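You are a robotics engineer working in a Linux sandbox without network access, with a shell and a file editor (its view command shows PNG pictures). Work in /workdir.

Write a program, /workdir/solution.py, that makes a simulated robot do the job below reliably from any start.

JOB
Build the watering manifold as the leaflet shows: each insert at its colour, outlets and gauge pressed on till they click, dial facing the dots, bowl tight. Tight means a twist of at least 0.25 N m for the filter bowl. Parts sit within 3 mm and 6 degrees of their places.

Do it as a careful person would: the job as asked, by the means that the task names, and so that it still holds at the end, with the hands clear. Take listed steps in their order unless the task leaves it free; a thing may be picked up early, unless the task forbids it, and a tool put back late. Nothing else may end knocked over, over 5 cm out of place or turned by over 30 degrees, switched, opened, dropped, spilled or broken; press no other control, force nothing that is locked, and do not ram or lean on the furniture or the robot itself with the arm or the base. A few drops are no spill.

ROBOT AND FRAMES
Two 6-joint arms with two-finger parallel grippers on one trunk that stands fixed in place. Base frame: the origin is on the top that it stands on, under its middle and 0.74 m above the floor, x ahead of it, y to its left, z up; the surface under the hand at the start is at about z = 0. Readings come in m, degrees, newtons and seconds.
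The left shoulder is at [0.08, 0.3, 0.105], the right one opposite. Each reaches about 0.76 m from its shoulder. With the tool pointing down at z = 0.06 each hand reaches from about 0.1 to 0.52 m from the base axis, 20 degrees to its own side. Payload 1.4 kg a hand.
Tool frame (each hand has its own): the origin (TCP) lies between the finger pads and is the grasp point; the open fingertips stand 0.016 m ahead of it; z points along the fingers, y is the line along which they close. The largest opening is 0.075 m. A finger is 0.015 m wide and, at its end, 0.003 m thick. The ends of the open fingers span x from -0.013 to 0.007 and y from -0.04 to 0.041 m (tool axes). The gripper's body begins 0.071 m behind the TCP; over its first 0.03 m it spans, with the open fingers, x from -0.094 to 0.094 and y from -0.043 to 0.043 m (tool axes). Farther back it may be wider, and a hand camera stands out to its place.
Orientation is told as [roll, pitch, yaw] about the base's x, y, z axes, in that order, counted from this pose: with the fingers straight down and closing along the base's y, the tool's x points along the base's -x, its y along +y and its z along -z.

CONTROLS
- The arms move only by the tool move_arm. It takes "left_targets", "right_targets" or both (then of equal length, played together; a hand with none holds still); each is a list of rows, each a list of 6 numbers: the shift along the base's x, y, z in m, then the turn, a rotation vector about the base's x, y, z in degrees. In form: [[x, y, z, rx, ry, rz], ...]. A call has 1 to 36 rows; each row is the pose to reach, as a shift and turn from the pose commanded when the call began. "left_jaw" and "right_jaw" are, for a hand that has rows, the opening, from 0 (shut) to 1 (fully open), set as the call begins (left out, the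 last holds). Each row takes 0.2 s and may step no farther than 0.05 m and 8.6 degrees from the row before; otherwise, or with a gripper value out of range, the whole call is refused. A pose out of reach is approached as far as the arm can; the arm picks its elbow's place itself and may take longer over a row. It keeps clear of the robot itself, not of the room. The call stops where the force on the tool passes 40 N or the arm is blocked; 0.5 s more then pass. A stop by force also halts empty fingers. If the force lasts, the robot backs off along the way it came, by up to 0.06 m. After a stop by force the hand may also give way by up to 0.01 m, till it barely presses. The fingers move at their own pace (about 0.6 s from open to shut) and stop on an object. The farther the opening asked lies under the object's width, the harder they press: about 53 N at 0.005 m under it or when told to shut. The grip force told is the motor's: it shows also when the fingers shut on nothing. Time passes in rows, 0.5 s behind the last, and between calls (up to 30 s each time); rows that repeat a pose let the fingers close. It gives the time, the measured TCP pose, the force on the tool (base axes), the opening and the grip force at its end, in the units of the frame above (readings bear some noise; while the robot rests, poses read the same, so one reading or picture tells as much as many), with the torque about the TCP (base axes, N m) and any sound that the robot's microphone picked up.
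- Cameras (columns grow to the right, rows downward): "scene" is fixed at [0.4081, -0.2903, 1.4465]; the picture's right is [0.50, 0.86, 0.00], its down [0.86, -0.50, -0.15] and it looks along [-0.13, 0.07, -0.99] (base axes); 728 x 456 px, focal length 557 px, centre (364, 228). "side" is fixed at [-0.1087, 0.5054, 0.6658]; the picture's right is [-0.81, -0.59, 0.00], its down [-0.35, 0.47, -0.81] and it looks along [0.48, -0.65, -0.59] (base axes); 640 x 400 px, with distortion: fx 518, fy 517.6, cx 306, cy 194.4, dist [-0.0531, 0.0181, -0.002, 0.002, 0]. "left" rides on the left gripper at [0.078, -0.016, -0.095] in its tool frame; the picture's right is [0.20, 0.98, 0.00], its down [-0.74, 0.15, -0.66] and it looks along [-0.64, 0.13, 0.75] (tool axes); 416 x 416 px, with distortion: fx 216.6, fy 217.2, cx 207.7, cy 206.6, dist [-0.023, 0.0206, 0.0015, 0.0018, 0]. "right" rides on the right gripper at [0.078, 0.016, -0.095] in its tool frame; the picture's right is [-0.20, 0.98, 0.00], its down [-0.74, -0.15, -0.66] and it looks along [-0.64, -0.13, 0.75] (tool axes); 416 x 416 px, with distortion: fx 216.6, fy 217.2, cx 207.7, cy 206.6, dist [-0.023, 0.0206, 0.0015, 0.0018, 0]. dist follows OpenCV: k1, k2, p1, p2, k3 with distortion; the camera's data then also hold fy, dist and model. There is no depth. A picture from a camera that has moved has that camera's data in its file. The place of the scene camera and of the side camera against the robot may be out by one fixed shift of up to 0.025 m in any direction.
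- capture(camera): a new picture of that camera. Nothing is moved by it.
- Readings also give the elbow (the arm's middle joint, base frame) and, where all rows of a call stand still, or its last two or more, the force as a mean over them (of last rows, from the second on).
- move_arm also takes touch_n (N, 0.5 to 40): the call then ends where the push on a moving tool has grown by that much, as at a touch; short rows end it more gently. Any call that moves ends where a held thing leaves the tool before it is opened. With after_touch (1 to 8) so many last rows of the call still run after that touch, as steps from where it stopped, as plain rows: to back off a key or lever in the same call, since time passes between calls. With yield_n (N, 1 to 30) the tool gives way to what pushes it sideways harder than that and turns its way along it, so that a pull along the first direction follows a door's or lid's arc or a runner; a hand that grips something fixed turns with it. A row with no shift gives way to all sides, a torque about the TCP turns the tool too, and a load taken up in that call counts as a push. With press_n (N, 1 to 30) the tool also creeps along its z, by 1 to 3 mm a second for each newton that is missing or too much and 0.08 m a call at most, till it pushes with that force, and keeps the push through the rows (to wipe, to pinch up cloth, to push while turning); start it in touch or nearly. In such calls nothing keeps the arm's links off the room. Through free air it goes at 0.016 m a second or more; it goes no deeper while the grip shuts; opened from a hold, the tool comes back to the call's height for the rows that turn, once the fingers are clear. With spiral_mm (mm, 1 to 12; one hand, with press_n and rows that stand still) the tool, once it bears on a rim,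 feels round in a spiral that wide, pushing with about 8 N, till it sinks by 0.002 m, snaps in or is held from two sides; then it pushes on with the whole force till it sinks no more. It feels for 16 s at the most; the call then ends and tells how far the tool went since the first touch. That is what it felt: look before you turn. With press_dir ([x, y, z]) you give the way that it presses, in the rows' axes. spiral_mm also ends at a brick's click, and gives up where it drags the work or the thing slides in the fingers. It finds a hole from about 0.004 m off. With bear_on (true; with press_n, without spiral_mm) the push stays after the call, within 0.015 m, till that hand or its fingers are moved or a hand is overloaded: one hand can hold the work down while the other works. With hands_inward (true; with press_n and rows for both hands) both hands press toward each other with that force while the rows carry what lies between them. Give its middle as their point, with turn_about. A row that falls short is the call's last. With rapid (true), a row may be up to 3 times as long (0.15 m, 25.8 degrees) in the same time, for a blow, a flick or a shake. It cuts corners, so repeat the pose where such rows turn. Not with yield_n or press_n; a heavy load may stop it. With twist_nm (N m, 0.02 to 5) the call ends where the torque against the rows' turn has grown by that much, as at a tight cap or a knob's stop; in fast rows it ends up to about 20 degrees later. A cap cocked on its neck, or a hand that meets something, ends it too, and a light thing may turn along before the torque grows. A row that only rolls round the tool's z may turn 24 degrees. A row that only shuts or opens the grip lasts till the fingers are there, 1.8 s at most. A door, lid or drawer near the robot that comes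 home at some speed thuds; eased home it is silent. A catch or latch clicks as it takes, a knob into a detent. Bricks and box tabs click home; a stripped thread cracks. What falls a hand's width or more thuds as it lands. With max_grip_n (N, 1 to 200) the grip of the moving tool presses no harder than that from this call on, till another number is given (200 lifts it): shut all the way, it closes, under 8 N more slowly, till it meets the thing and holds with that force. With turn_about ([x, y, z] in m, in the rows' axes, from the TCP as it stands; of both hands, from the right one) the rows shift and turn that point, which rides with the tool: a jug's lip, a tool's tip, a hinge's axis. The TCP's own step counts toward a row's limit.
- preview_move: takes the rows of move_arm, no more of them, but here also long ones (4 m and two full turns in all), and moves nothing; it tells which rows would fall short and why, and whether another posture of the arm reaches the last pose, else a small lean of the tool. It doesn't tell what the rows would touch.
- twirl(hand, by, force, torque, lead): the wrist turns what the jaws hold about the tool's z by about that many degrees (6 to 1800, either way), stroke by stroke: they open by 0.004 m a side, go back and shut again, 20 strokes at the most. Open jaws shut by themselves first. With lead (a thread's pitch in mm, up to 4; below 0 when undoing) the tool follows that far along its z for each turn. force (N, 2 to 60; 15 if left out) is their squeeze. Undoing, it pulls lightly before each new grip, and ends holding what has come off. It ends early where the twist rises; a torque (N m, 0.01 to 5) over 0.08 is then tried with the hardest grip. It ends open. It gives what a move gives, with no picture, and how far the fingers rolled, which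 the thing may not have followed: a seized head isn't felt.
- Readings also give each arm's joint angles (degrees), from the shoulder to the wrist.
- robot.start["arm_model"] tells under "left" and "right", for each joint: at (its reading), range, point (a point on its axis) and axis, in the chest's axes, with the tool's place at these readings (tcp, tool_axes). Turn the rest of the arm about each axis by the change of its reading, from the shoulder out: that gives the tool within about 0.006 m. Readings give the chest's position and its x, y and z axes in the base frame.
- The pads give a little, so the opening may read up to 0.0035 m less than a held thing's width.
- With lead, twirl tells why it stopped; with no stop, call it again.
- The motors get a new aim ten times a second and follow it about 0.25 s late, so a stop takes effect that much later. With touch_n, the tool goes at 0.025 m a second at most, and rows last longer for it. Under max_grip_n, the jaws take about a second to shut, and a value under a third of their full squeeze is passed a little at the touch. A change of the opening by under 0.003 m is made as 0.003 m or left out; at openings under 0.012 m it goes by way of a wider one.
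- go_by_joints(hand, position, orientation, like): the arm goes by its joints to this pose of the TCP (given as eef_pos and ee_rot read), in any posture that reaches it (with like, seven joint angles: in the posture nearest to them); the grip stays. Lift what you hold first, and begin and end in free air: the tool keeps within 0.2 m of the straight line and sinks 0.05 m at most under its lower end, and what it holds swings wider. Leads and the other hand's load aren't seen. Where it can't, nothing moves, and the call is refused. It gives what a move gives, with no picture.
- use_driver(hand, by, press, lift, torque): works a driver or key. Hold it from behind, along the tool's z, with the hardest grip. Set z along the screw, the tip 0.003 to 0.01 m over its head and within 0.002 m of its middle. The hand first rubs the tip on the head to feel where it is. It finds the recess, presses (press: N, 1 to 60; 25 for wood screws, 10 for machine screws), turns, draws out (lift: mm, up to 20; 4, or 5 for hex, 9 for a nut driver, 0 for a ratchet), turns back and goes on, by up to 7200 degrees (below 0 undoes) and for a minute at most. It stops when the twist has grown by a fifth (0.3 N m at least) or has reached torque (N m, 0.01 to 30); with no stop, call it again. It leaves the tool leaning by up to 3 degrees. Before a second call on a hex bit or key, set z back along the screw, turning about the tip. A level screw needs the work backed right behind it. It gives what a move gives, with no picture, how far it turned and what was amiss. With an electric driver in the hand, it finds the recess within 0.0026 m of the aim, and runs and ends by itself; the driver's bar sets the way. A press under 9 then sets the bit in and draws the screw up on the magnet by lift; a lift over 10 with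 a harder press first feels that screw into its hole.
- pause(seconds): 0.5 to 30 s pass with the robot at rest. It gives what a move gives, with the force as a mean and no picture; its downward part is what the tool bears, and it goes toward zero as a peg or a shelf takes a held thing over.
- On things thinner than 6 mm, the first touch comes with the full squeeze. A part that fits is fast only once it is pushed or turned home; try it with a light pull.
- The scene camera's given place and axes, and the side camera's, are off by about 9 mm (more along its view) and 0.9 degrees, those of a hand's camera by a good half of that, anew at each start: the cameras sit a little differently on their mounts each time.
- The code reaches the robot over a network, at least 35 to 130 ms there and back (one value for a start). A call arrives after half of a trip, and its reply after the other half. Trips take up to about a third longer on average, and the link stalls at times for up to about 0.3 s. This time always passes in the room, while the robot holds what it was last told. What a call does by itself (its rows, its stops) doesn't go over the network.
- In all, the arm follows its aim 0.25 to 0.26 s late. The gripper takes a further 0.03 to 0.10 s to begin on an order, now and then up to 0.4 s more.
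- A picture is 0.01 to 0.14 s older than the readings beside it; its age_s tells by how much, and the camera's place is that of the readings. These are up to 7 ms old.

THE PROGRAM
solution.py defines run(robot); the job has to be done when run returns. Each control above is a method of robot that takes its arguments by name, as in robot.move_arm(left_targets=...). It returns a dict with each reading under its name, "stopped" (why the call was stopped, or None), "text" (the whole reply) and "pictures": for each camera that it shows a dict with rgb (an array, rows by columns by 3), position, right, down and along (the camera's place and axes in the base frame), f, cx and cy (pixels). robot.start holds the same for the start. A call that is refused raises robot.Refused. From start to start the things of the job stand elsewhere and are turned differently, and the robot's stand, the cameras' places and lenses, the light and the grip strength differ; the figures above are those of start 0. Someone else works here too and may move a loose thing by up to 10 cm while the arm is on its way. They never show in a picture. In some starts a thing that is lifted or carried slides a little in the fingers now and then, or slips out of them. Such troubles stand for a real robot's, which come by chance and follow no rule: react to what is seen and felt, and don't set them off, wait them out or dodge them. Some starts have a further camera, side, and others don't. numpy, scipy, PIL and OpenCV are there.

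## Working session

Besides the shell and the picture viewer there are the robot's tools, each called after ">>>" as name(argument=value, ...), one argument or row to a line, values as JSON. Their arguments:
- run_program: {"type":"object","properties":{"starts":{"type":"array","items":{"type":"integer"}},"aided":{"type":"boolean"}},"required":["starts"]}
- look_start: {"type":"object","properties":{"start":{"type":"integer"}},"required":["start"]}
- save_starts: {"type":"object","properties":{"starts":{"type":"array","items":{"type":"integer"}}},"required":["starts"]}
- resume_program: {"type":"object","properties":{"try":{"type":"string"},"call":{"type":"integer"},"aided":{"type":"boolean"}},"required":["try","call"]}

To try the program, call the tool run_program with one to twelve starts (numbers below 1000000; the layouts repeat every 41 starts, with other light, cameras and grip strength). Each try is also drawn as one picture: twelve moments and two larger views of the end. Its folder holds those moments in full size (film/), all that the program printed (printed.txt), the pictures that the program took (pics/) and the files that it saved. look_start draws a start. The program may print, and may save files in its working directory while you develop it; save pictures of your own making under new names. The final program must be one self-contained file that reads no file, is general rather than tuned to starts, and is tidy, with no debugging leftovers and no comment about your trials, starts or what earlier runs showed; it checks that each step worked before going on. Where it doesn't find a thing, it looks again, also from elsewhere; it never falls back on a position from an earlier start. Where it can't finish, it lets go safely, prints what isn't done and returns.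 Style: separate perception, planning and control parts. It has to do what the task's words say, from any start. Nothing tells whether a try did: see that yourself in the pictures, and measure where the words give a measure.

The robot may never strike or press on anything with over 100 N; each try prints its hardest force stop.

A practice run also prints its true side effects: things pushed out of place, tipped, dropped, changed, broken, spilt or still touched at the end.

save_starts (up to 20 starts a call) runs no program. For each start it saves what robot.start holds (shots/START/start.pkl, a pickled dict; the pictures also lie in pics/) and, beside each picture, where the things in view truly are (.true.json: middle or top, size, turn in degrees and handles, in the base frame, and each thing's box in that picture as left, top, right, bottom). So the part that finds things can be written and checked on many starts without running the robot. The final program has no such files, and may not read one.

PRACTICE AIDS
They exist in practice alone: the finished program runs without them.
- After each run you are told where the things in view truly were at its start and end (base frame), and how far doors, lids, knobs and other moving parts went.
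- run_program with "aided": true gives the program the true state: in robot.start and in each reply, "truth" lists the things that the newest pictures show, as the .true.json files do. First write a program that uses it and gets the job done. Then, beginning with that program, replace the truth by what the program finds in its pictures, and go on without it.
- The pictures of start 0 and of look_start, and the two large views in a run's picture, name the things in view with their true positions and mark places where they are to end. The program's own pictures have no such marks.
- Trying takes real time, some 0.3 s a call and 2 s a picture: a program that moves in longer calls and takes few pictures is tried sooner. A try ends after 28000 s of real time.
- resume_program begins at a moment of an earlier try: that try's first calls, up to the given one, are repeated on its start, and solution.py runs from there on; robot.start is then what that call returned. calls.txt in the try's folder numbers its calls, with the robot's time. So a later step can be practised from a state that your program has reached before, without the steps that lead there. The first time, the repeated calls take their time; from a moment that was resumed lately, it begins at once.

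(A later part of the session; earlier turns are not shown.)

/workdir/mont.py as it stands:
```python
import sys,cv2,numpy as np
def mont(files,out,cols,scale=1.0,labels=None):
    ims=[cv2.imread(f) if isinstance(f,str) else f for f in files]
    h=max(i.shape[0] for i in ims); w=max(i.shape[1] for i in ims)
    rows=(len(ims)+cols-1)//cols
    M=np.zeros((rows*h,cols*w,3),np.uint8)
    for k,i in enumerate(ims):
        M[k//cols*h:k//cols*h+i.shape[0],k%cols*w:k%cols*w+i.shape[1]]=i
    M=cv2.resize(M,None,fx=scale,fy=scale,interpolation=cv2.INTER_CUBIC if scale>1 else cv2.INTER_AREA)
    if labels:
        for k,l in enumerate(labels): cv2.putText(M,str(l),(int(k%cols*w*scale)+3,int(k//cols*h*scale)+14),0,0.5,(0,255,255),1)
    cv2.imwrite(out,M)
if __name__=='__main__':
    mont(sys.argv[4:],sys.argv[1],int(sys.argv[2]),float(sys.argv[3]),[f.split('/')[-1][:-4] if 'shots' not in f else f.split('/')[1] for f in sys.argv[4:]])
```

View /workdir/v/c.png

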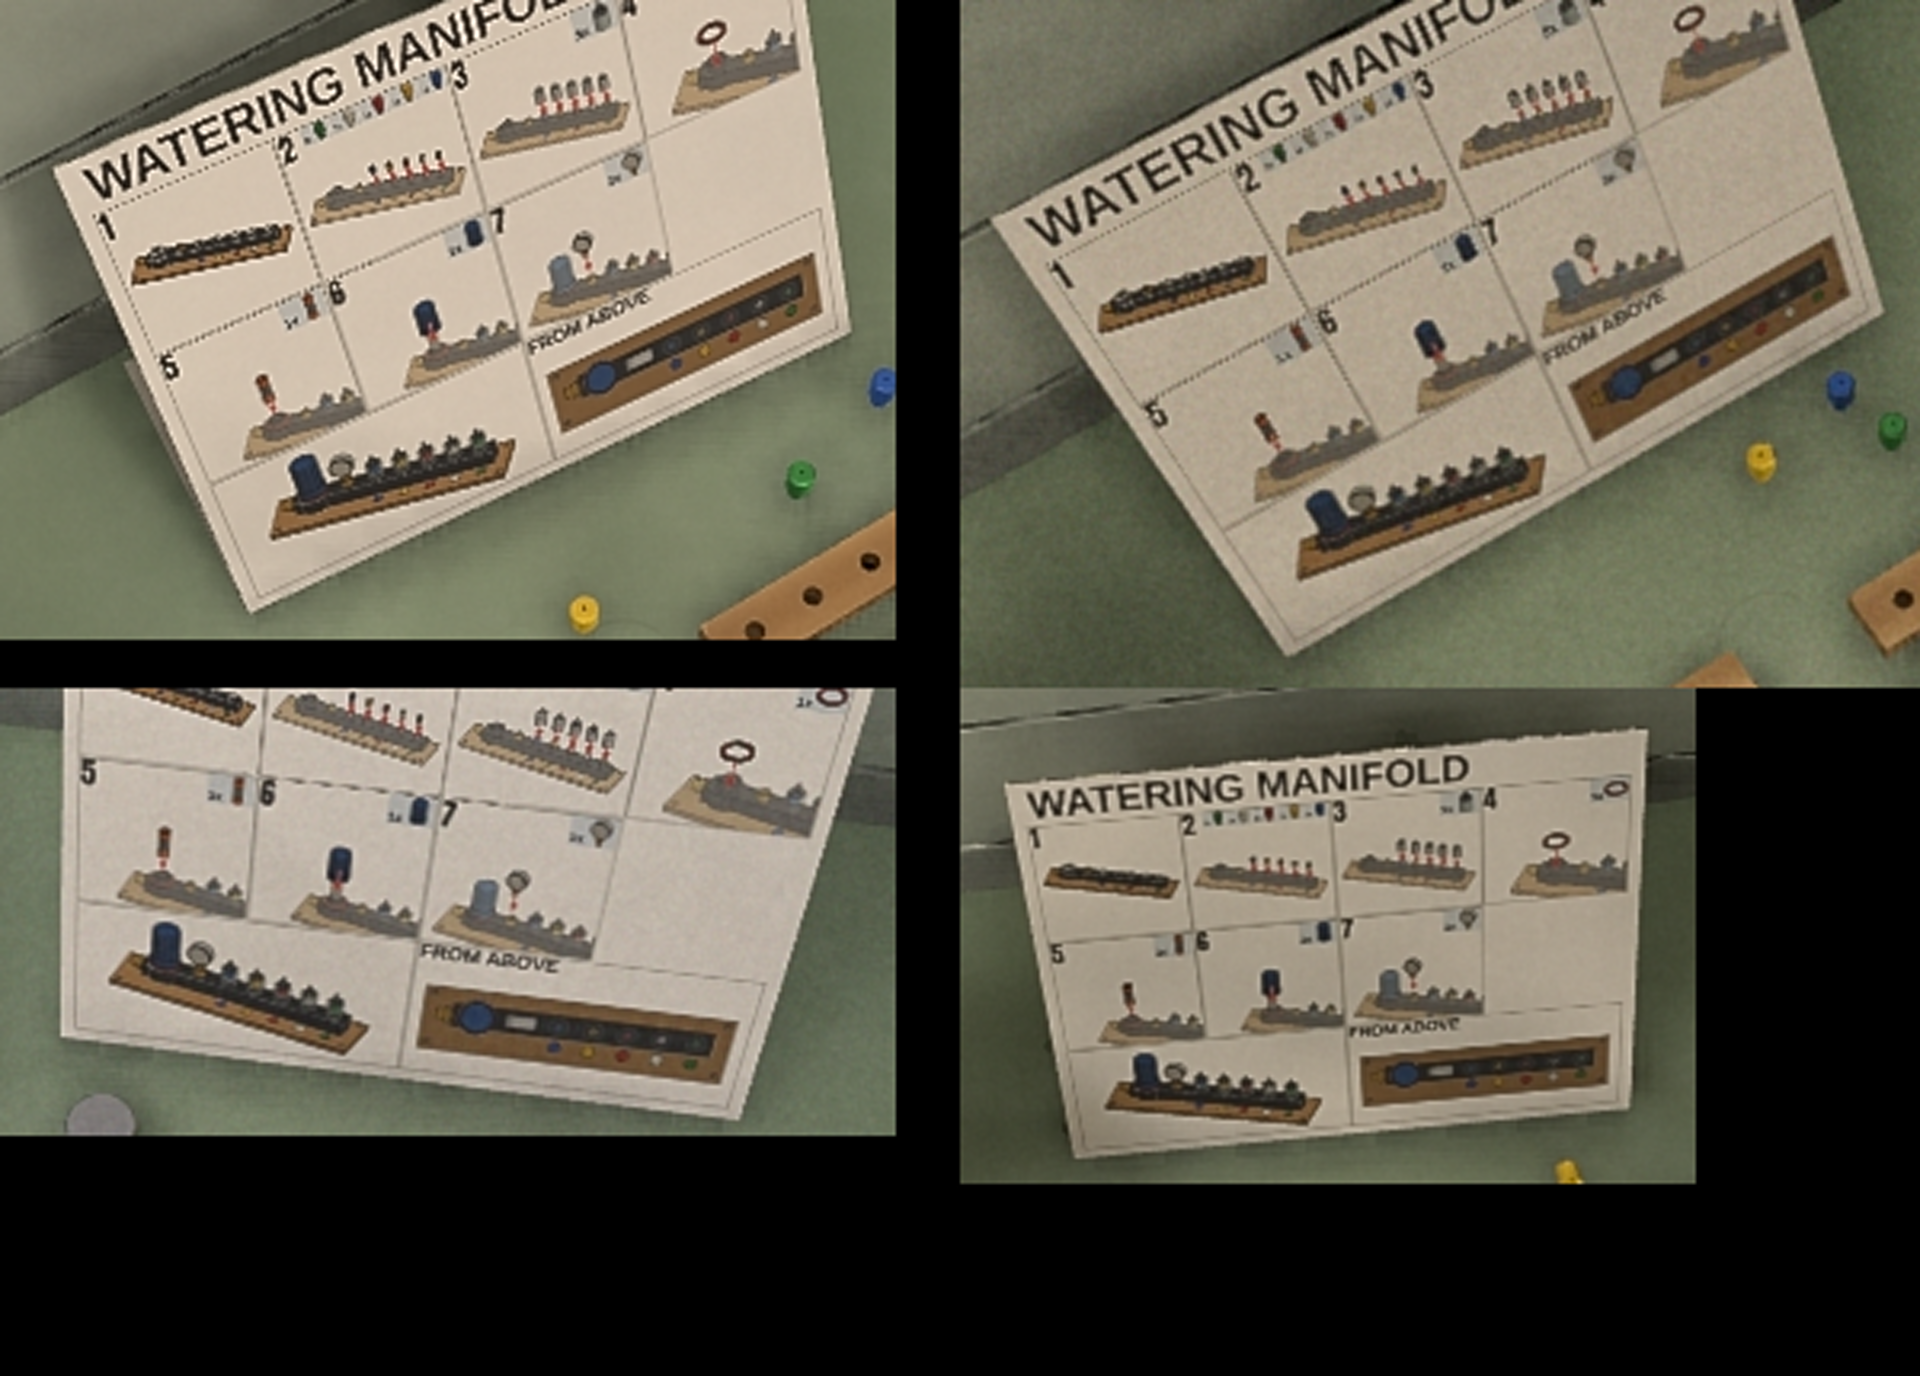

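```bash
cd /workdir; cat > xlib.py <<'E'
import numpy as np, pickle, time, os
from scipy.spatial.transform import Rotation as Rot
R0=np.diag([-1.,1,-1])
def rpy2R(r): return Rot.from_euler('xyz',r,degrees=True).as_matrix()@R0
def R2rpy(R): return Rot.from_matrix(R@R0).as_euler('xyz',degrees=True)
class X:
    def __init__(s,robot):
        s.r=robot; s.last=robot.start; s.log=[('start',robot.start)]
        s.cmd={h:(np.array(robot.start[h+'_eef_pos']),rpy2R(robot.start[h+'_ee_rot'])) for h in('left','right')}
    def rec(s,tag,r):
        s.log.append((tag,r))
        if 'right_eef_pos' in r: s.last=r
        return r
    def pose(s,h): return np.array(s.last[h+'_eef_pos']),rpy2R(s.last[h+'_ee_rot'])
    def go(s,h,p,rpy,step=0.03,ang=7,hold=1,**kw):
        p0,Ra=s.cmd[h]; R=rpy2R(rpy) if np.ndim(rpy)==1 else rpy
        d=np.array(p)-p0; w=Rot.from_matrix(R@Ra.T).as_rotvec(degrees=True)
        n=int(max(1,np.ceil(np.linalg.norm(d)/step),np.ceil(np.linalg.norm(w)/ang)))
        rows=[[*map(float,d*k/n),*map(float,w*k/n)] for k in range(1,n+1)]
        rows+=[rows[-1]]*hold
        if 'jaw' in kw: kw[h+'_jaw']=kw.pop('jaw')
        t=time.time()
        r=s.rec(('go',h,list(p),R),s.r.move_arm(**{h+'_targets':rows},**kw))
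        s.cmd[h]=(np.array(p,float),R)
        q,Q=s.pose(h)
        print('go',h,np.round(p,3),'err',np.round((q-p)*1000,1),np.round(Rot.from_matrix(Q@R.T).as_rotvec(degrees=True),1),'F',r[h+'_contact_force'],'q',r[h+'_joint angles'],r['stopped'],'%.1fs'%(time.time()-t))
        return r
    def cap(s,c):
        t=time.time(); r=s.rec(('cap',c),s.r.capture(camera=c)); return r
    def save(s): pickle.dump(s.log,open('log.pkl','wb'))
E
cat > solution.py <<'E'
import sys,os,time
print(os.getcwd(), os.listdir('.'), sys.path, os.cpu_count())
sys.path.insert(0,'/workdir')
from xlib import *
def run(robot):
    x=X(robot)
    print([a for a in dir(robot) if not a.startswith('_')])
    r=x.go('right',[0.2,-0.6,0.15],[0,0,0])
    print(r.keys(), r['text'], list(r['pictures']))
    t=time.time(); r=x.cap('right'); print(time.time()-t, r.keys(), r['text'])
    for p,o in [([0.33,-0.55,0.12],[0,0,0]),([0.35,-0.42,0.10],[0,0,0]),([0.35,-0.28,0.10],[0,0,0]),([0.35,-0.14,0.10],[0,0,0]),([0.47,-0.11,0.09],[0,0,0]),([0.45,0.0,0.11],[0,0,20]),([0.26,-0.06,0.09],[0,0,20])]:
        x.go('right',p,o); x.cap('right')
    x.cap('scene'); x.cap('side')
    print(robot.preview_move(right_targets=[[0,0,0.3,0,0,0]]))
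    x.save()
E
```

```text
(no output)
```

>>> run_program(
  starts=[1],
  aided=true,
)

```text
start 1: the program ran to its end; ended at 14 s after 19 calls; force stops 0; side effects: none; picture: runs/005_start1/film.png
truly, at the start (base frame, m): blue flow insert middle [0.513, -0.472, 0.014], turned 49.0 degrees; yellow flow insert middle [0.496, -0.32, 0.014], turned -135.0 degrees; red flow insert middle [0.397, -0.519, 0.014], turned -115.0 degrees; white flow insert middle [0.492, -0.372, 0.014], turned 48.0 degrees; green flow insert middle [0.539, -0.399, 0.014], turned 149.0 degrees; filter screen middle [0.44, 0.058, 0.035], turned 151.0 degrees; seal ring middle [0.241, -0.057, 0.011], turned -85.0 degrees; barbed outlet middle [0.318, -0.57, 0.015], turned -53.0 degrees; barbed outlet middle [0.304, -0.639, 0.015], turned 57.0 degrees; barbed outlet middle [0.368, -0.584, 0.027], turned -93.0 degrees; barbed outlet middle [0.483, -0.651, 0.015], turned -102.0 degrees; barbed outlet middle [0.508, -0.546, 0.027], turned -123.0 degrees; filter bowl middle [0.474, 0.002, 0.025], turned 81.0 degrees; pressure gauge middle [0.491, -0.108, 0.01], turned 5.0 degrees; tool case middle [0.47, 0.22, 0.058], turned 179.0 degrees; insert strip middle [0.44, -0.44, 0.009], turned -90.0 degrees
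truly, at the end (base frame, m): blue flow insert middle [0.513, -0.472, 0.014], turned 49.0 degrees; yellow flow insert middle [0.496, -0.32, 0.014], turned -135.0 degrees; red flow insert middle [0.397, -0.519, 0.014], turned -115.0 degrees; white flow insert middle [0.492, -0.372, 0.014], turned 48.0 degrees; green flow insert middle [0.539, -0.399, 0.014], turned 149.0 degrees; filter screen middle [0.44, 0.058, 0.035], turned 151.0 degrees; seal ring middle [0.241, -0.057, 0.011], turned -85.0 degrees; barbed outlet middle [0.318, -0.57, 0.015], turned -53.0 degrees; barbed outlet middle [0.304, -0.639, 0.015], turned 57.0 degrees; barbed outlet middle [0.368, -0.584, 0.027], turned -93.0 degrees; barbed outlet middle [0.483, -0.651, 0.015], turned -102.0 degrees; barbed outlet middle [0.508, -0.546, 0.027], turned -123.0 degrees; filter bowl middle [0.474, 0.002, 0.025], turned 81.0 degrees; pressure gauge middle [0.491, -0.108, 0.01], turned 5.0 degrees; ring rest middle [0.241, -0.057, 0.006], turned -85.0 degrees; tool case middle [0.47, 0.22, 0.058], turned 179.0 degrees
nd would fall short': 'row 1 (row 1: joint 4 at its end (1 is at the shoulder); short by 0.192 m and 0.0 degrees; no clear posture reaches the last pose from here)', 'truth': [{'name': 'blue flow insert', 'centre': [0.513, -0.472, 0.014], 'size': [0.017, 0.017, 0.028], 'yaw': 49.0, 'tilt': 0, 'foot_top_z': [0.0, 0.028]}, {'name': 'yellow flow insert', 'centre': [0.496, -0.32, 0.014], 'size': [0.017, 0.017, 0.028], 'yaw': -135.0, 'tilt': 0, 'foot_top_z': [0.0, 0.028]}, {'name': 'red flow insert', 'centre': [0.397, -0.519, 0.014], 'size': [0.017, 0.017, 0.028], 'yaw': -115.0, 'tilt': 0, 'foot_top_z': [0.0, 0.028]}, {'name': 'white flow insert', 'centre': [0.492, -0.372, 0.014], 'size': [0.017,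 0.017, 0.028], 'yaw': 48.0, 'tilt': 0, 'foot_top_z': [0.0, 0.028]}, {'name': 'green flow insert', 'centre': [0.539, -0.399, 0.014], 'size': [0.017, 0.017, 0.028], 'yaw': 149.0, 'tilt': 0, 'foot_top_z': [0.0, 0.028]}, {'name': 'filter screen', 'centre': [0.44, 0.058, 0.035], 'size': [0.024, 0.024, 0.07], 'yaw': 151.0, 'tilt': 0, 'foot_top_z': [0.0, 0.07]}, {'name': 'seal ring', 'centre': [0.241, -0.057, 0.011], 'size': [0.056, 0.056, 0.006], 'yaw': -85.0, 'tilt': 0, 'foot_top_z': [0.008, 0.014]}, {'name': 'barbed outlet', 'centre': [0.318, -0.57, 0.015], 'size': [0.03, 0.03, 0.053], 'yaw': -53.0, 'tilt': 90, 'foot_top_z': [0.0, 0.03]}, {'name': 'barbed outlet', 'centre': [0.304, -0.639, 0.015], 'size': [0.03, 0.03, 0.053], 'yaw': 57.0, 'tilt': 90, 'foot_top_z': [0.0, 0.03]}, {'name': 'barbed outlet', 'centre': [0.368, -0.584, 0.027], 'size': [0.03, 0.03, 0.053], 'yaw': -93.0, 'tilt': 0, 'foot_top_z': [0.0, 0.053]}, {'name': 'barbed outlet', 'centre': [0.483, -0.651, 0.015], 'size': [0.03, 0.03, 0.053], 'yaw': -102.0, 'tilt': 90, 'foot_top_z': [0.0, 0.03]}, {'name': 'barbed outlet', 'centre': [0.508, -0.546, 0.027], 'size': [0.03, 0.03, 0.053], 'yaw': -123.0, 'tilt': 0, 'foot_top_z': [0.0, 0.053]}, {'name': 'filter bowl', 'centre': [0.474, 0.002, 0.025], 'size': [0.051, 0.051, 0.077], 'yaw': 81.0, 'tilt': 91, 'foot_top_z': [-0.005, 0.055]}, {'name': 'pressure gauge', 'centre': [0.491, -0.108, 0.01], 'size': [0.044, 0.02, 0.067], 'yaw': 5.0, 'tilt': 90, 'foot_top_z': [0.0, 0.02]}, {'name': 'ring rest', 'centre': [0.241, -0.057, 0.006], 'size': [0.046, 0.046, 0.011], 'yaw': -85.0, 'tilt': 0, 'foot_top_z': [0.0, 0.011]}, {'name': 'tool case', 'centre': [0.47, 0.22, 0.058], 'size': [0.344, 0.154, 0.115], 'yaw': 179.0, 'tilt': 0, 'foot_top_z': [0.0, 0.115]}], 'pictures': {}}
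```

```bash
cd /workdir/runs/005_start1; ls . pics film; cut -c1-600 printed.txt | grep -v truth | head -70; cat calls.txt | cut -c1-150 | head
```

```text
.:
calls.txt
film
film.png
log.pkl
pics
printed.txt
solution.py

film:
00_0s.png
01_0s.png
02_5s.png
03_5s.png
04_5s.png
05_10s.png
06_10s.png
07_13s.png
08_13s.png
09_13s.png
10_14s.png
11_14s.png

pics:
000_left.json
000_left.png
000_right.json
000_right.png
000_scene.json
000_scene.png
000_side.json
000_side.png
002_right.json
002_right.png
004_right.json
004_right.png
006_right.json
006_right.png
009_right.json
009_right.png
011_right.json
011_right.png
014_right.json
014_right.png
016_right.json
016_right.png
018_right.json
018_right.png
019_scene.json
019_scene.png
020_side.json
020_side.png
['Refused', 'start']
go right [ 0.2  -0.6   0.15] err [-1.5 -1.3 -6.6] [0.5 0.5 0.2] F [-0.4, 0.9, -1.1] q [-58.7, 18.6, 0.0, 78.7, 83.3, 90.1, -58.9] None 1.0s
left_eef_pos: [0.2917, 0.3734, 0.1281]
left_ee_rot: [-0.4, 0.2, 0.1]
left_contact_force: [0.6, 0.1, -1.2]
left_ft_torque: [0.01, 0.05, 0.02]
left_opening: 0.0751
left_grasp_force: 0.1
left_joint angles: [-15.1, 3.2, 0.0, 100.7, 76.5, 89.6, -15.0]
left_elbow: [0.0929, 0.3092, 0.3692]
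right_eef_pos: [0.1985, -0.6013, 0.1434]
right_ee_rot: [0.5, 0.5, 0.2]
right_contact_force: [-0.4, 0.9, -1.1]
right_ft_torque: [-0.02, -0.03, 0.02]
right_opening: 0.0751
right_grasp_force: 0.2
right_joint angles: [-58.7, 18.6, 0.0, 78.7, 83.3, 90.1, -58.9]
right_elbow: [0.1141, -0.389, 0.355]
right joints allow a turn about the tool's z of: [190.0, -60.0]
chest position: [0.0, -0.0, 0.105]
chest axes: [[1.0, 0.0, 0.0], [0.0, 1.0, 0.0], [0.0, 0.0, 1.0]] []
go right [ 0.33 -0.55  0.12] err [-1.   1.5  3.3] [-0.3 -0.4  0.3] F [-2.5, 3.0, -1.7] q [-38.5, 28.7, 0.0, 68.8, 82.0, 90.0, -38.7] None 1.5s
go right [ 0.35 -0.42  0.1 ] err [-0.7 -0.1 -3.9] [0.4 0.5 0.2] F [1.5, -1.3, 0.5] q [-19.9, 18.9, 0.0, 89.2, 72.6, 89.8, -20.2] None 1.4s
go right [ 0.35 -0.28  0.1 ] err [-0.3  0.  -1.3] [0.5 0.6 0.3] F [0.1, -0.3, 0.3] q [3.2, 14.4, 0.0, 94.4, 71.8, 89.5, 2.9] None 1.6s
go right [ 0.35 -0.14  0.1 ] err [ 0.1  0.5 -0.1] [ 0.7 -0.1  0.2] F [-3.2, -2.3, -1.1] q [25.4, 21.6, 0.0, 84.5, 73.5, 89.4, 25.2] None 1.4s
go right [ 0.47 -0.11  0.09] err [-18.4  -0.2   2.1] [ 1.7 -2.9 -0.1] F [-6.8, -2.1, -3.5] q [23.4, 47.2, 0.0, 45.1, 84.3, 89.5, 23.5] None 1.1s
go right [0.45 0.   0.11] err [   2.4 -104.1  -15.9] [  2.5  -3.3 -19. ] F [-3.8, -1.5, -1.5] q [24.2, 47.5, 0.0, 44.0, 84.3, 89.8, 23.2] None 0.6s
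go right [ 0.26 -0.06  0.09] err [ -11.6 -106.4  -16.4] [  0.2   0.1 -18.3] F [2.4, 0.6, 1.4] q [30.0, 0.6, 0.0, 115.8, 63.6, 89.8, 28.3] None 1.8s
1 1.2 s move_arm
2 1.2 s capture
3 3.1 s move_arm
4 3.2 s capture
5 5.0 s move_arm
6 5.0 s capture
7 6.9 s move_arm
8 7.0 s capture
9 8.8 s move_arm
10 8.8 s capture
```

```bash
cd /workdir; python3 - <<'E'
import pickle
L=pickle.load(open('runs/005_start1/log.pkl','rb'))
for tag,r in L:
    if tag[0]=='go':
        print(tag[2],[ (k,r[k]) for k in r if not k.startswith(('left_','right_','chest')) and k not in('text','truth','pictures')])
print([k for k in L[2][1]], L[2][1]['text'][:300], {k:v for k,v in L[2][1]['pictures']['right'].items() if k!='rgb'})
E
python3 mont.py v/a.png 3 1.55 runs/005_start1/pics/0{04,06,09,11,14,18}_right.png
```

```text
[0.2, -0.6, 0.15] [('stopped', None), ('t', 1.2), ("right joints allow a turn about the tool's z of", [190.0, -60.0])]
[0.33, -0.55, 0.12] [('stopped', None), ('t', 3.1), ("right joints allow a turn about the tool's z of", [160.0, -80.0])]
[0.35, -0.42, 0.1] [('stopped', None), ('t', 5.0), ("right joints allow a turn about the tool's z of", [140.0, -100.0])]
[0.35, -0.28, 0.1] [('stopped', None), ('t', 6.9), ("right joints allow a turn about the tool's z of", [120.0, -120.0])]
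[0.35, -0.14, 0.1] [('stopped', None), ('t', 8.8), ("right joints allow a turn about the tool's z of", [90.0, -150.0])]
[0.47, -0.11, 0.09] [('stopped', None), ('t', 10.2), ('right hand out of reach, approached as far as the arm can', 'row 4 (row 4: joint 4 at its end (1 is at the shoulder); short by 0.005 m and 0.0 degrees)'), ("right joints allow a turn about the tool's z of", [90.0, -20.0])]
[0.45, 0.0, 0.11] [('stopped', None), ('t', 11.0), ('right hand out of reach, approached as far as the arm can', 'row 1 (row 1: joint 4 at its end (1 is at the shoulder); short by 0.02 m and 3.0 degrees)'), ("right joints allow a turn about the tool's z of", [90.0, -140.0])]
[0.26, -0.06, 0.09] [('stopped', None), ('t', 13.3), ("right joints allow a turn about the tool's z of", [90.0, -160.0])]
['stopped', 'text', 'taken', 'truth', 'pictures'] taken {'position': array([ 0.1221, -0.5856,  0.2385]), 'right': array([0.1996, 0.9799, 0.0066]), 'down': array([ 0.7449, -0.1561,  0.6485]), 'along': array([ 0.6365, -0.1245, -0.7611]), 'f': 216.6, 'cx': 207.7, 'cy': 206.6, 'fy': 217.2, 'dist': array([-0.023 ,  0.0206,  0.0015,  0.0018,  0.    ]), 'model': 'radial', 'age_s': 0.085}
```

View /workdir/v/a.png

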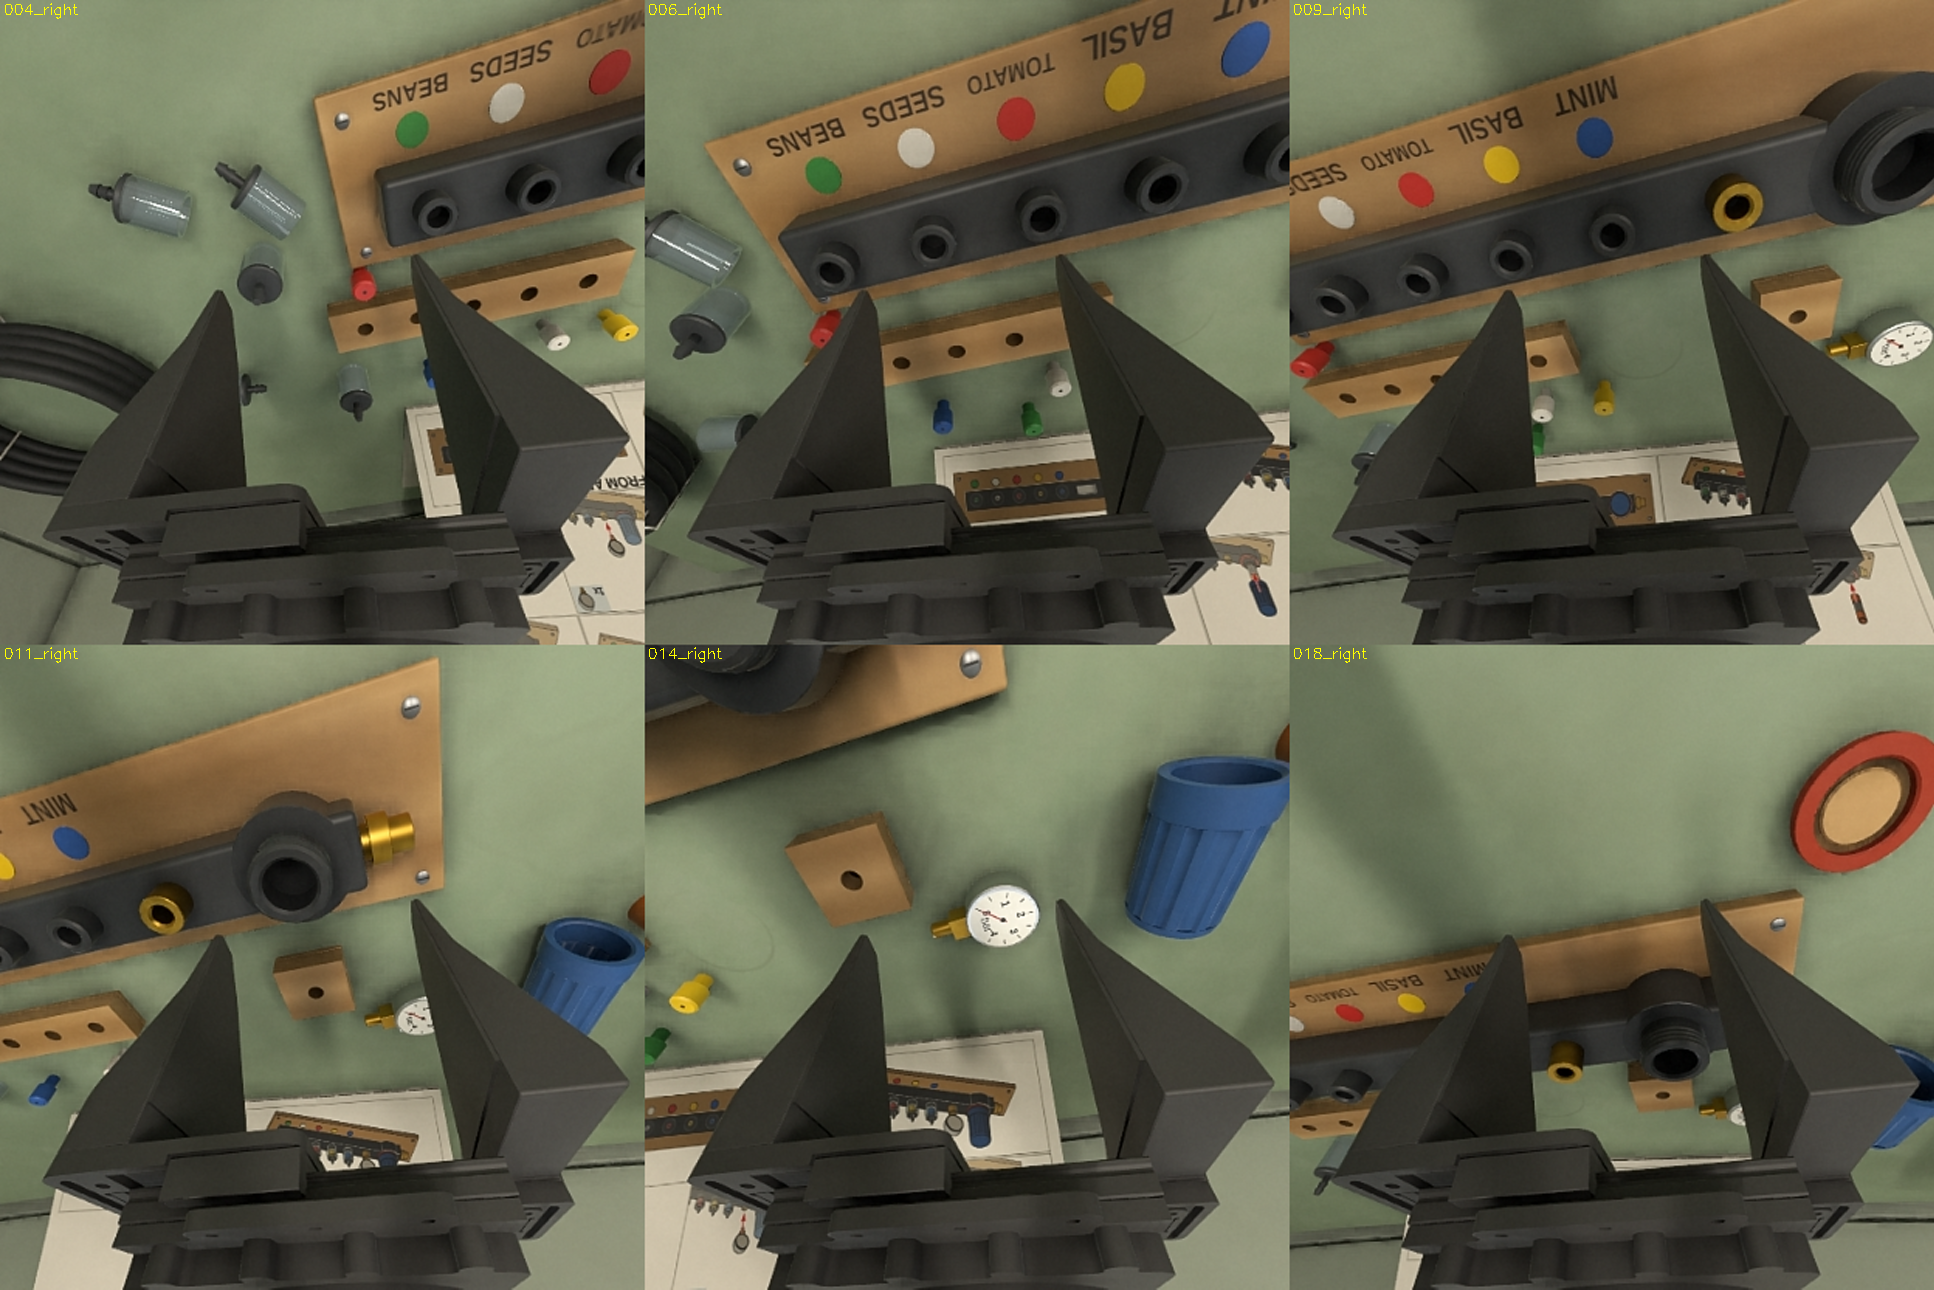

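```bash
cd /workdir; cat > kin.py <<'E'
import numpy as np
from scipy.spatial.transform import Rotation as Rot
R0=np.diag([-1.,1,-1])
def rx(a): c,s=np.cos(a),np.sin(a); return np.array([[1,0,0],[0,c,-s],[0,s,c]])
def ry(a): c,s=np.cos(a),np.sin(a); return np.array([[c,0,s],[0,1,0],[-s,0,c]])
def rz(a): c,s=np.cos(a),np.sin(a); return np.array([[c,-s,0],[s,c,0],[0,0,1]])
def T(R=np.eye(3),p=(0,0,0)):
    M=np.eye(4); M[:3,:3]=R; M[:3,3]=p; return M
L1,L2,A2,L3,TZ,TX=0.264,np.hypot(.245,.06),np.arctan2(.06,.245),0.074,0.1663,0.044
BASE={'left':np.array([.06,.3,.105]),'right':np.array([.06,-.3,.105])}
def q6(h,j):
    "reading -> own convention (rad): yaw about +z, 3 pitches, side bend, roll about tool z"
    s=1 if h=='right' else -1
    return np.radians([s*j[0],j[1],j[3],j[4],s*(j[5]-90),s*j[6]])
def frames(h,q):
    F=[];M=T(rz(q[0]),BASE[h]);F.append(M)
    M=M@T(ry(q[1]),(.02,0,0));F.append(M)
    M=M@T(ry(q[2]),(0,0,L1));F.append(M)
    M=M@T(ry(q[3]),(-.06,0,.245));F.append(M)
    M=M@T(rx(q[4]),(0,0,L3));F.append(M)
    M=M@T(rz(q[5]));F.append(M)
    F.append(M@T(p=(TX,0,TZ)))
    return F
def fk(h,q): return frames(h,q)[-1]
LO=np.radians([-148,-88,2,-88,-88,-118]);HI=np.radians([148,118,175,88,88,118])
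def ik(h,M):
    R=M[:3,:3];W=M[:3,3]-R@[TX,0,TZ]-BASE[h]
    q1=np.arctan2(W[1],W[0]);A=rz(-q1)@R;z=A[:,2]
    ph=np.arctan2(z[0],z[2])%(2*np.pi);q5=-np.arcsin(z[1])
    B=(ry(ph)@rx(q5)).T@A;q6_=np.arctan2(B[1,0],B[0,0])
    r=np.hypot(W[0],W[1])-.02-L3*np.sin(ph);zz=W[2]-L3*np.cos(ph)
    c=(r*r+zz*zz-L1*L1-L2*L2)/(2*L1*L2)
    if abs(c)>1:return None
    e=np.arccos(c);q2=np.arctan2(r,zz)-np.arctan2(L2*np.sin(e),L1+L2*np.cos(e));q3=e+A2
    return np.array([q1,q2,q3,ph-q2-q3,q5,q6_])
def reading(r,h): return T(Rot.from_euler('xyz',r[h+'_ee_rot'],degrees=True).as_matrix()@R0,r[h+'_eef_pos'])
def campose(p):
    R=np.array([p['right'],p['down'],p['along']]).T;u,_,v=np.linalg.svd(R);return T(u@v,p['position'])
def down(p,yaw=0,pitch=0,roll=0):
    "pitch>0: camera goes up"
    return T(rz(np.radians(yaw))@R0@ry(np.radians(pitch))@rx(np.radians(roll)),p)
E
python3 - <<'E'
import pickle,glob
from kin import *
np.set_printoptions(precision=4,suppress=True,linewidth=150)
D=[];C={'left':[],'right':[]}
for f in sorted(glob.glob('shots/*/start.pkl')):
    s=pickle.load(open(f,'rb'))
    for h in('left','right'):
        q=q6(h,s['arm_model'][h]['at']);M=fk(h,q);N=reading(s,h)
        E=np.linalg.inv(M)@N
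        D.append([*E[:3,3]*1000,*Rot.from_matrix(E[:3,:3]).as_rotvec(degrees=True),*np.degrees(ik(h,N)-q)])
        c=np.linalg.inv(N)@campose(s['pictures'][h]);p=s['pictures'][h]
        C[h].append([*c[:3,3],*Rot.from_matrix(c[:3,:3]).as_rotvec(degrees=True),p['f'],p['cx'],p['cy'],p['dist'][0]])
D=np.array(D);print(D.mean(0),D.std(0),sep='\n')
for h in C: print(h,np.mean(C[h],0),np.std(C[h],0),sep='\n')
print(down([0,0,0],0,30))
for z in(.01,.03,.06,.1,.15,.2):
    o=[]
    for pit in(-20,-10,0,10,20,30,45):
        rs=[r for r in np.arange(0.02,.8,.005) if (q:=ik('right',down([.06+r,-.3,z],0,-pit))) is not None and (q>LO).all() and (q<HI).all()]
        o.append(f'{pit}:{min(rs):.2f}-{max(rs):.2f}' if rs else f'{pit}:--')
    print(z,*o)
E
```

```text
[ 0.0003 -0.003  -0.0303  0.0039 -0.003  -0.0025  0.0013 -0.0063 -0.001  -0.0011  0.0038 -0.0013]
[0.1041 0.1089 0.1075 0.0298 0.0305 0.0293 0.0248 0.0407 0.0575 0.0454 0.0281 0.0349]
left
[  0.0779  -0.0161  -0.0952 -34.3355 -27.9486  74.7038 216.6    207.7    206.6     -0.023 ]
[0.0009 0.0008 0.0003 0.0523 0.0678 0.0673 0.     0.     0.     0.    ]
right
[  0.0778   0.0161  -0.0943 -29.4955 -36.229   96.8316 216.6    207.7    206.6     -0.023 ]
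[0.0008 0.0005 0.0003 0.0603 0.0702 0.0607 0.     0.     0.     0.    ]
[[-0.866  0.    -0.5    0.   ]
 [ 0.     1.     0.     0.   ]
 [ 0.5    0.    -0.866  0.   ]
 [ 0.     0.     0.     1.   ]]
0.01 -20:0.02-0.36 -10:0.02-0.42 0:0.02-0.47 10:0.02-0.51 20:0.02-0.56 30:0.06-0.60 45:0.13-0.66
0.03 -20:0.02-0.35 -10:0.02-0.41 0:0.02-0.46 10:0.02-0.51 20:0.02-0.55 30:0.05-0.59 45:0.12-0.66
0.06 -20:0.02-0.32 -10:0.02-0.38 0:0.02-0.44 10:0.02-0.49 20:0.02-0.54 30:0.05-0.58 45:0.11-0.65
0.1 -20:0.05-0.25 -10:0.04-0.34 0:0.04-0.41 10:0.04-0.47 20:0.04-0.52 30:0.05-0.57 45:0.09-0.64
0.15 -20:-- -10:-- 0:0.11-0.35 10:0.08-0.43 20:0.07-0.49 30:0.05-0.54 45:0.09-0.61
0.2 -20:-- -10:-- 0:-- 10:0.16-0.35 20:0.11-0.44 30:0.08-0.50 45:0.09-0.58
```

```bash
cd /workdir; cat > xlib.py <<'E'
import numpy as np, pickle, time, os
from kin import *
np.set_printoptions(precision=4,suppress=True,linewidth=170)
def rv(R): return Rot.from_matrix(R).as_rotvec(degrees=True)
def ok(q,m=3): return q is not None and (q>LO+np.radians(m)).all() and (q<HI-np.radians(m)).all()
class X:
    def __init__(s,robot):
        s.r=robot; s.last=robot.start; s.log=[('start',robot.start)]
    def rec(s,tag,r):
        s.log.append((tag,r))
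        if 'right_eef_pos' in r: s.last=r
        return r
    def pose(s,h): return reading(s.last,h)
    def rows(s,h,rows,tag='rows',**kw):
        if 'jaw' in kw: kw[h+'_jaw']=kw.pop('jaw')
        r=s.rec((tag,h,rows,kw),s.r.move_arm(**{h+'_targets':[[float(v) for v in a] for a in rows]},**kw))
        ex={k:v for k,v in r.items() if not k.startswith(('left_','right_','chest','right joints','left joints')) and k not in('text','truth','pictures','t') and v is not None}
        if ex: print('   ',ex)
        return r
    def go(s,h,M,lin=False,hold=1,step=.04,**kw):
        A=s.pose(h);qa=ik(h,A);qb=ik(h,M)
        assert ok(qb,0),(M,qb)
        w=Rot.from_matrix(M[:3,:3]@A[:3,:3].T).as_rotvec()
        for n in range(1,200):
            P=[A]+[T(Rot.from_rotvec(w*k/n).as_matrix()@A[:3,:3],A[:3,3]+(M-A)[:3,3]*k/n) if lin else fk(h,qa+(qb-qa)*k/n) for k in range(1,n+1)]
            if all(np.linalg.norm((a-b)[:3,3])<step and np.linalg.norm(rv(a[:3,:3]@b[:3,:3].T))<8 for a,b in zip(P,P[1:])):break
        P+=[P[-1]]*hold
        while len(P)>1:
            A=P[0];C=P[1:37];P=P[len(C):]
            r=s.rows(h,[[*(B-A)[:3,3],*rv(B[:3,:3]@A[:3,:3].T)] for B in C],'go',**kw)
        B=s.pose(h)
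        print('go',h,M[:3,3],'err',np.round((B-M)[:3,3]*1000,1),np.round(np.degrees(ik(h,B)-qb),2),'F',r[h+'_contact_force'],'t',r['t'])
        return r
    def cap(s,c): return s.rec(('cap',c,{k:v for k,v in s.last.items() if k not in('truth','pictures')}),s.r.capture(camera=c))
    def save(s): pickle.dump(s.log,open('log.pkl','wb'))
E
cat > solution.py <<'E'
import sys,os,time
sys.path.insert(0,'/workdir')
from xlib import *
def run(robot):
    x=X(robot);t0=time.time();print('start',t0)
    try: body(x)
    finally: x.save();print('real',time.time()-t0)
def body(x):
    rng=np.random.default_rng(3)
    x.go('right',down([.25,-.5,.15],0,-10))
    n=0
    while n<36:
        M=down([rng.uniform(.28,.42),rng.uniform(-.52,-.12),rng.uniform(.11,.16)],rng.uniform(-100,100),rng.uniform(-35,35),rng.uniform(-10,10))
        if not ok(ik('right',M),5):continue
        c=M@[.078,.016,-.095,1];a=M[:3,:3]@[-.45,-.13,.88]
        a=M[:3,:3]@np.array([-.35,-.1,.93]);hit=c[:3]-a*c[2]/a[2]
        if abs(hit[0]-.32)>.04 or not -.48<hit[1]<-.2:continue
        x.go('right',M,lin=False);x.cap('right');n+=1
    x.go('right',down([.35,-.38,.11],0,0));x.go('right',down([.35,-.38,.09],0,0));x.cap('right')
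    for ax in range(3):
        for sg in [1]*4+[-1]*6+[1]*2:
            d=np.zeros(6);d[ax]=sg*.0015
            A=x.pose('right');r=x.rows('right',[d,d]);B=x.pose('right')
            print(ax,sg,np.round((B-A)[:3,3]*1000,1),np.round(np.degrees(ik('right',B)-ik('right',A)),2),r['right_contact_force'])
            if sg and (len(x.log)%2==0 or 1): x.cap('right')
    A=x.pose('right');x.rec(('pause',),x.r.pause(seconds=5));print('pause',(x.pose('right')-A)[:3,3]*1000)
    for j in(.75,.5,.25,0,1):
        r=x.rows('right',[[0]*6]*4,jaw=j);print(j,r['right_opening'],r['right_grasp_force']);x.cap('right')
    if os.getcwd().endswith('start1'):
        x.go('right',down([.2,-.2,.13],0,0))
        x.go('left',down([.2,.3,.22],0,-30))
        x.go('left',down([.17,.05,.24],-90,-45))
        x.go('right',down([.15,-.12,.04],0,0));x.cap('left');x.cap('side')
        x.go('right',down([.19,-.14,.04],90,0));x.cap('left');x.cap('side')
        x.go('right',down([.19,-.14,.04],90,0),jaw=0,hold=3);x.cap('left')
        x.go('right',down([.15,-.12,.13],0,0));x.cap('left')
        x.go('right',down([.19,-.14,.13],90,0),jaw=1,hold=3);x.cap('left')
E
```

```text
(no output)
```

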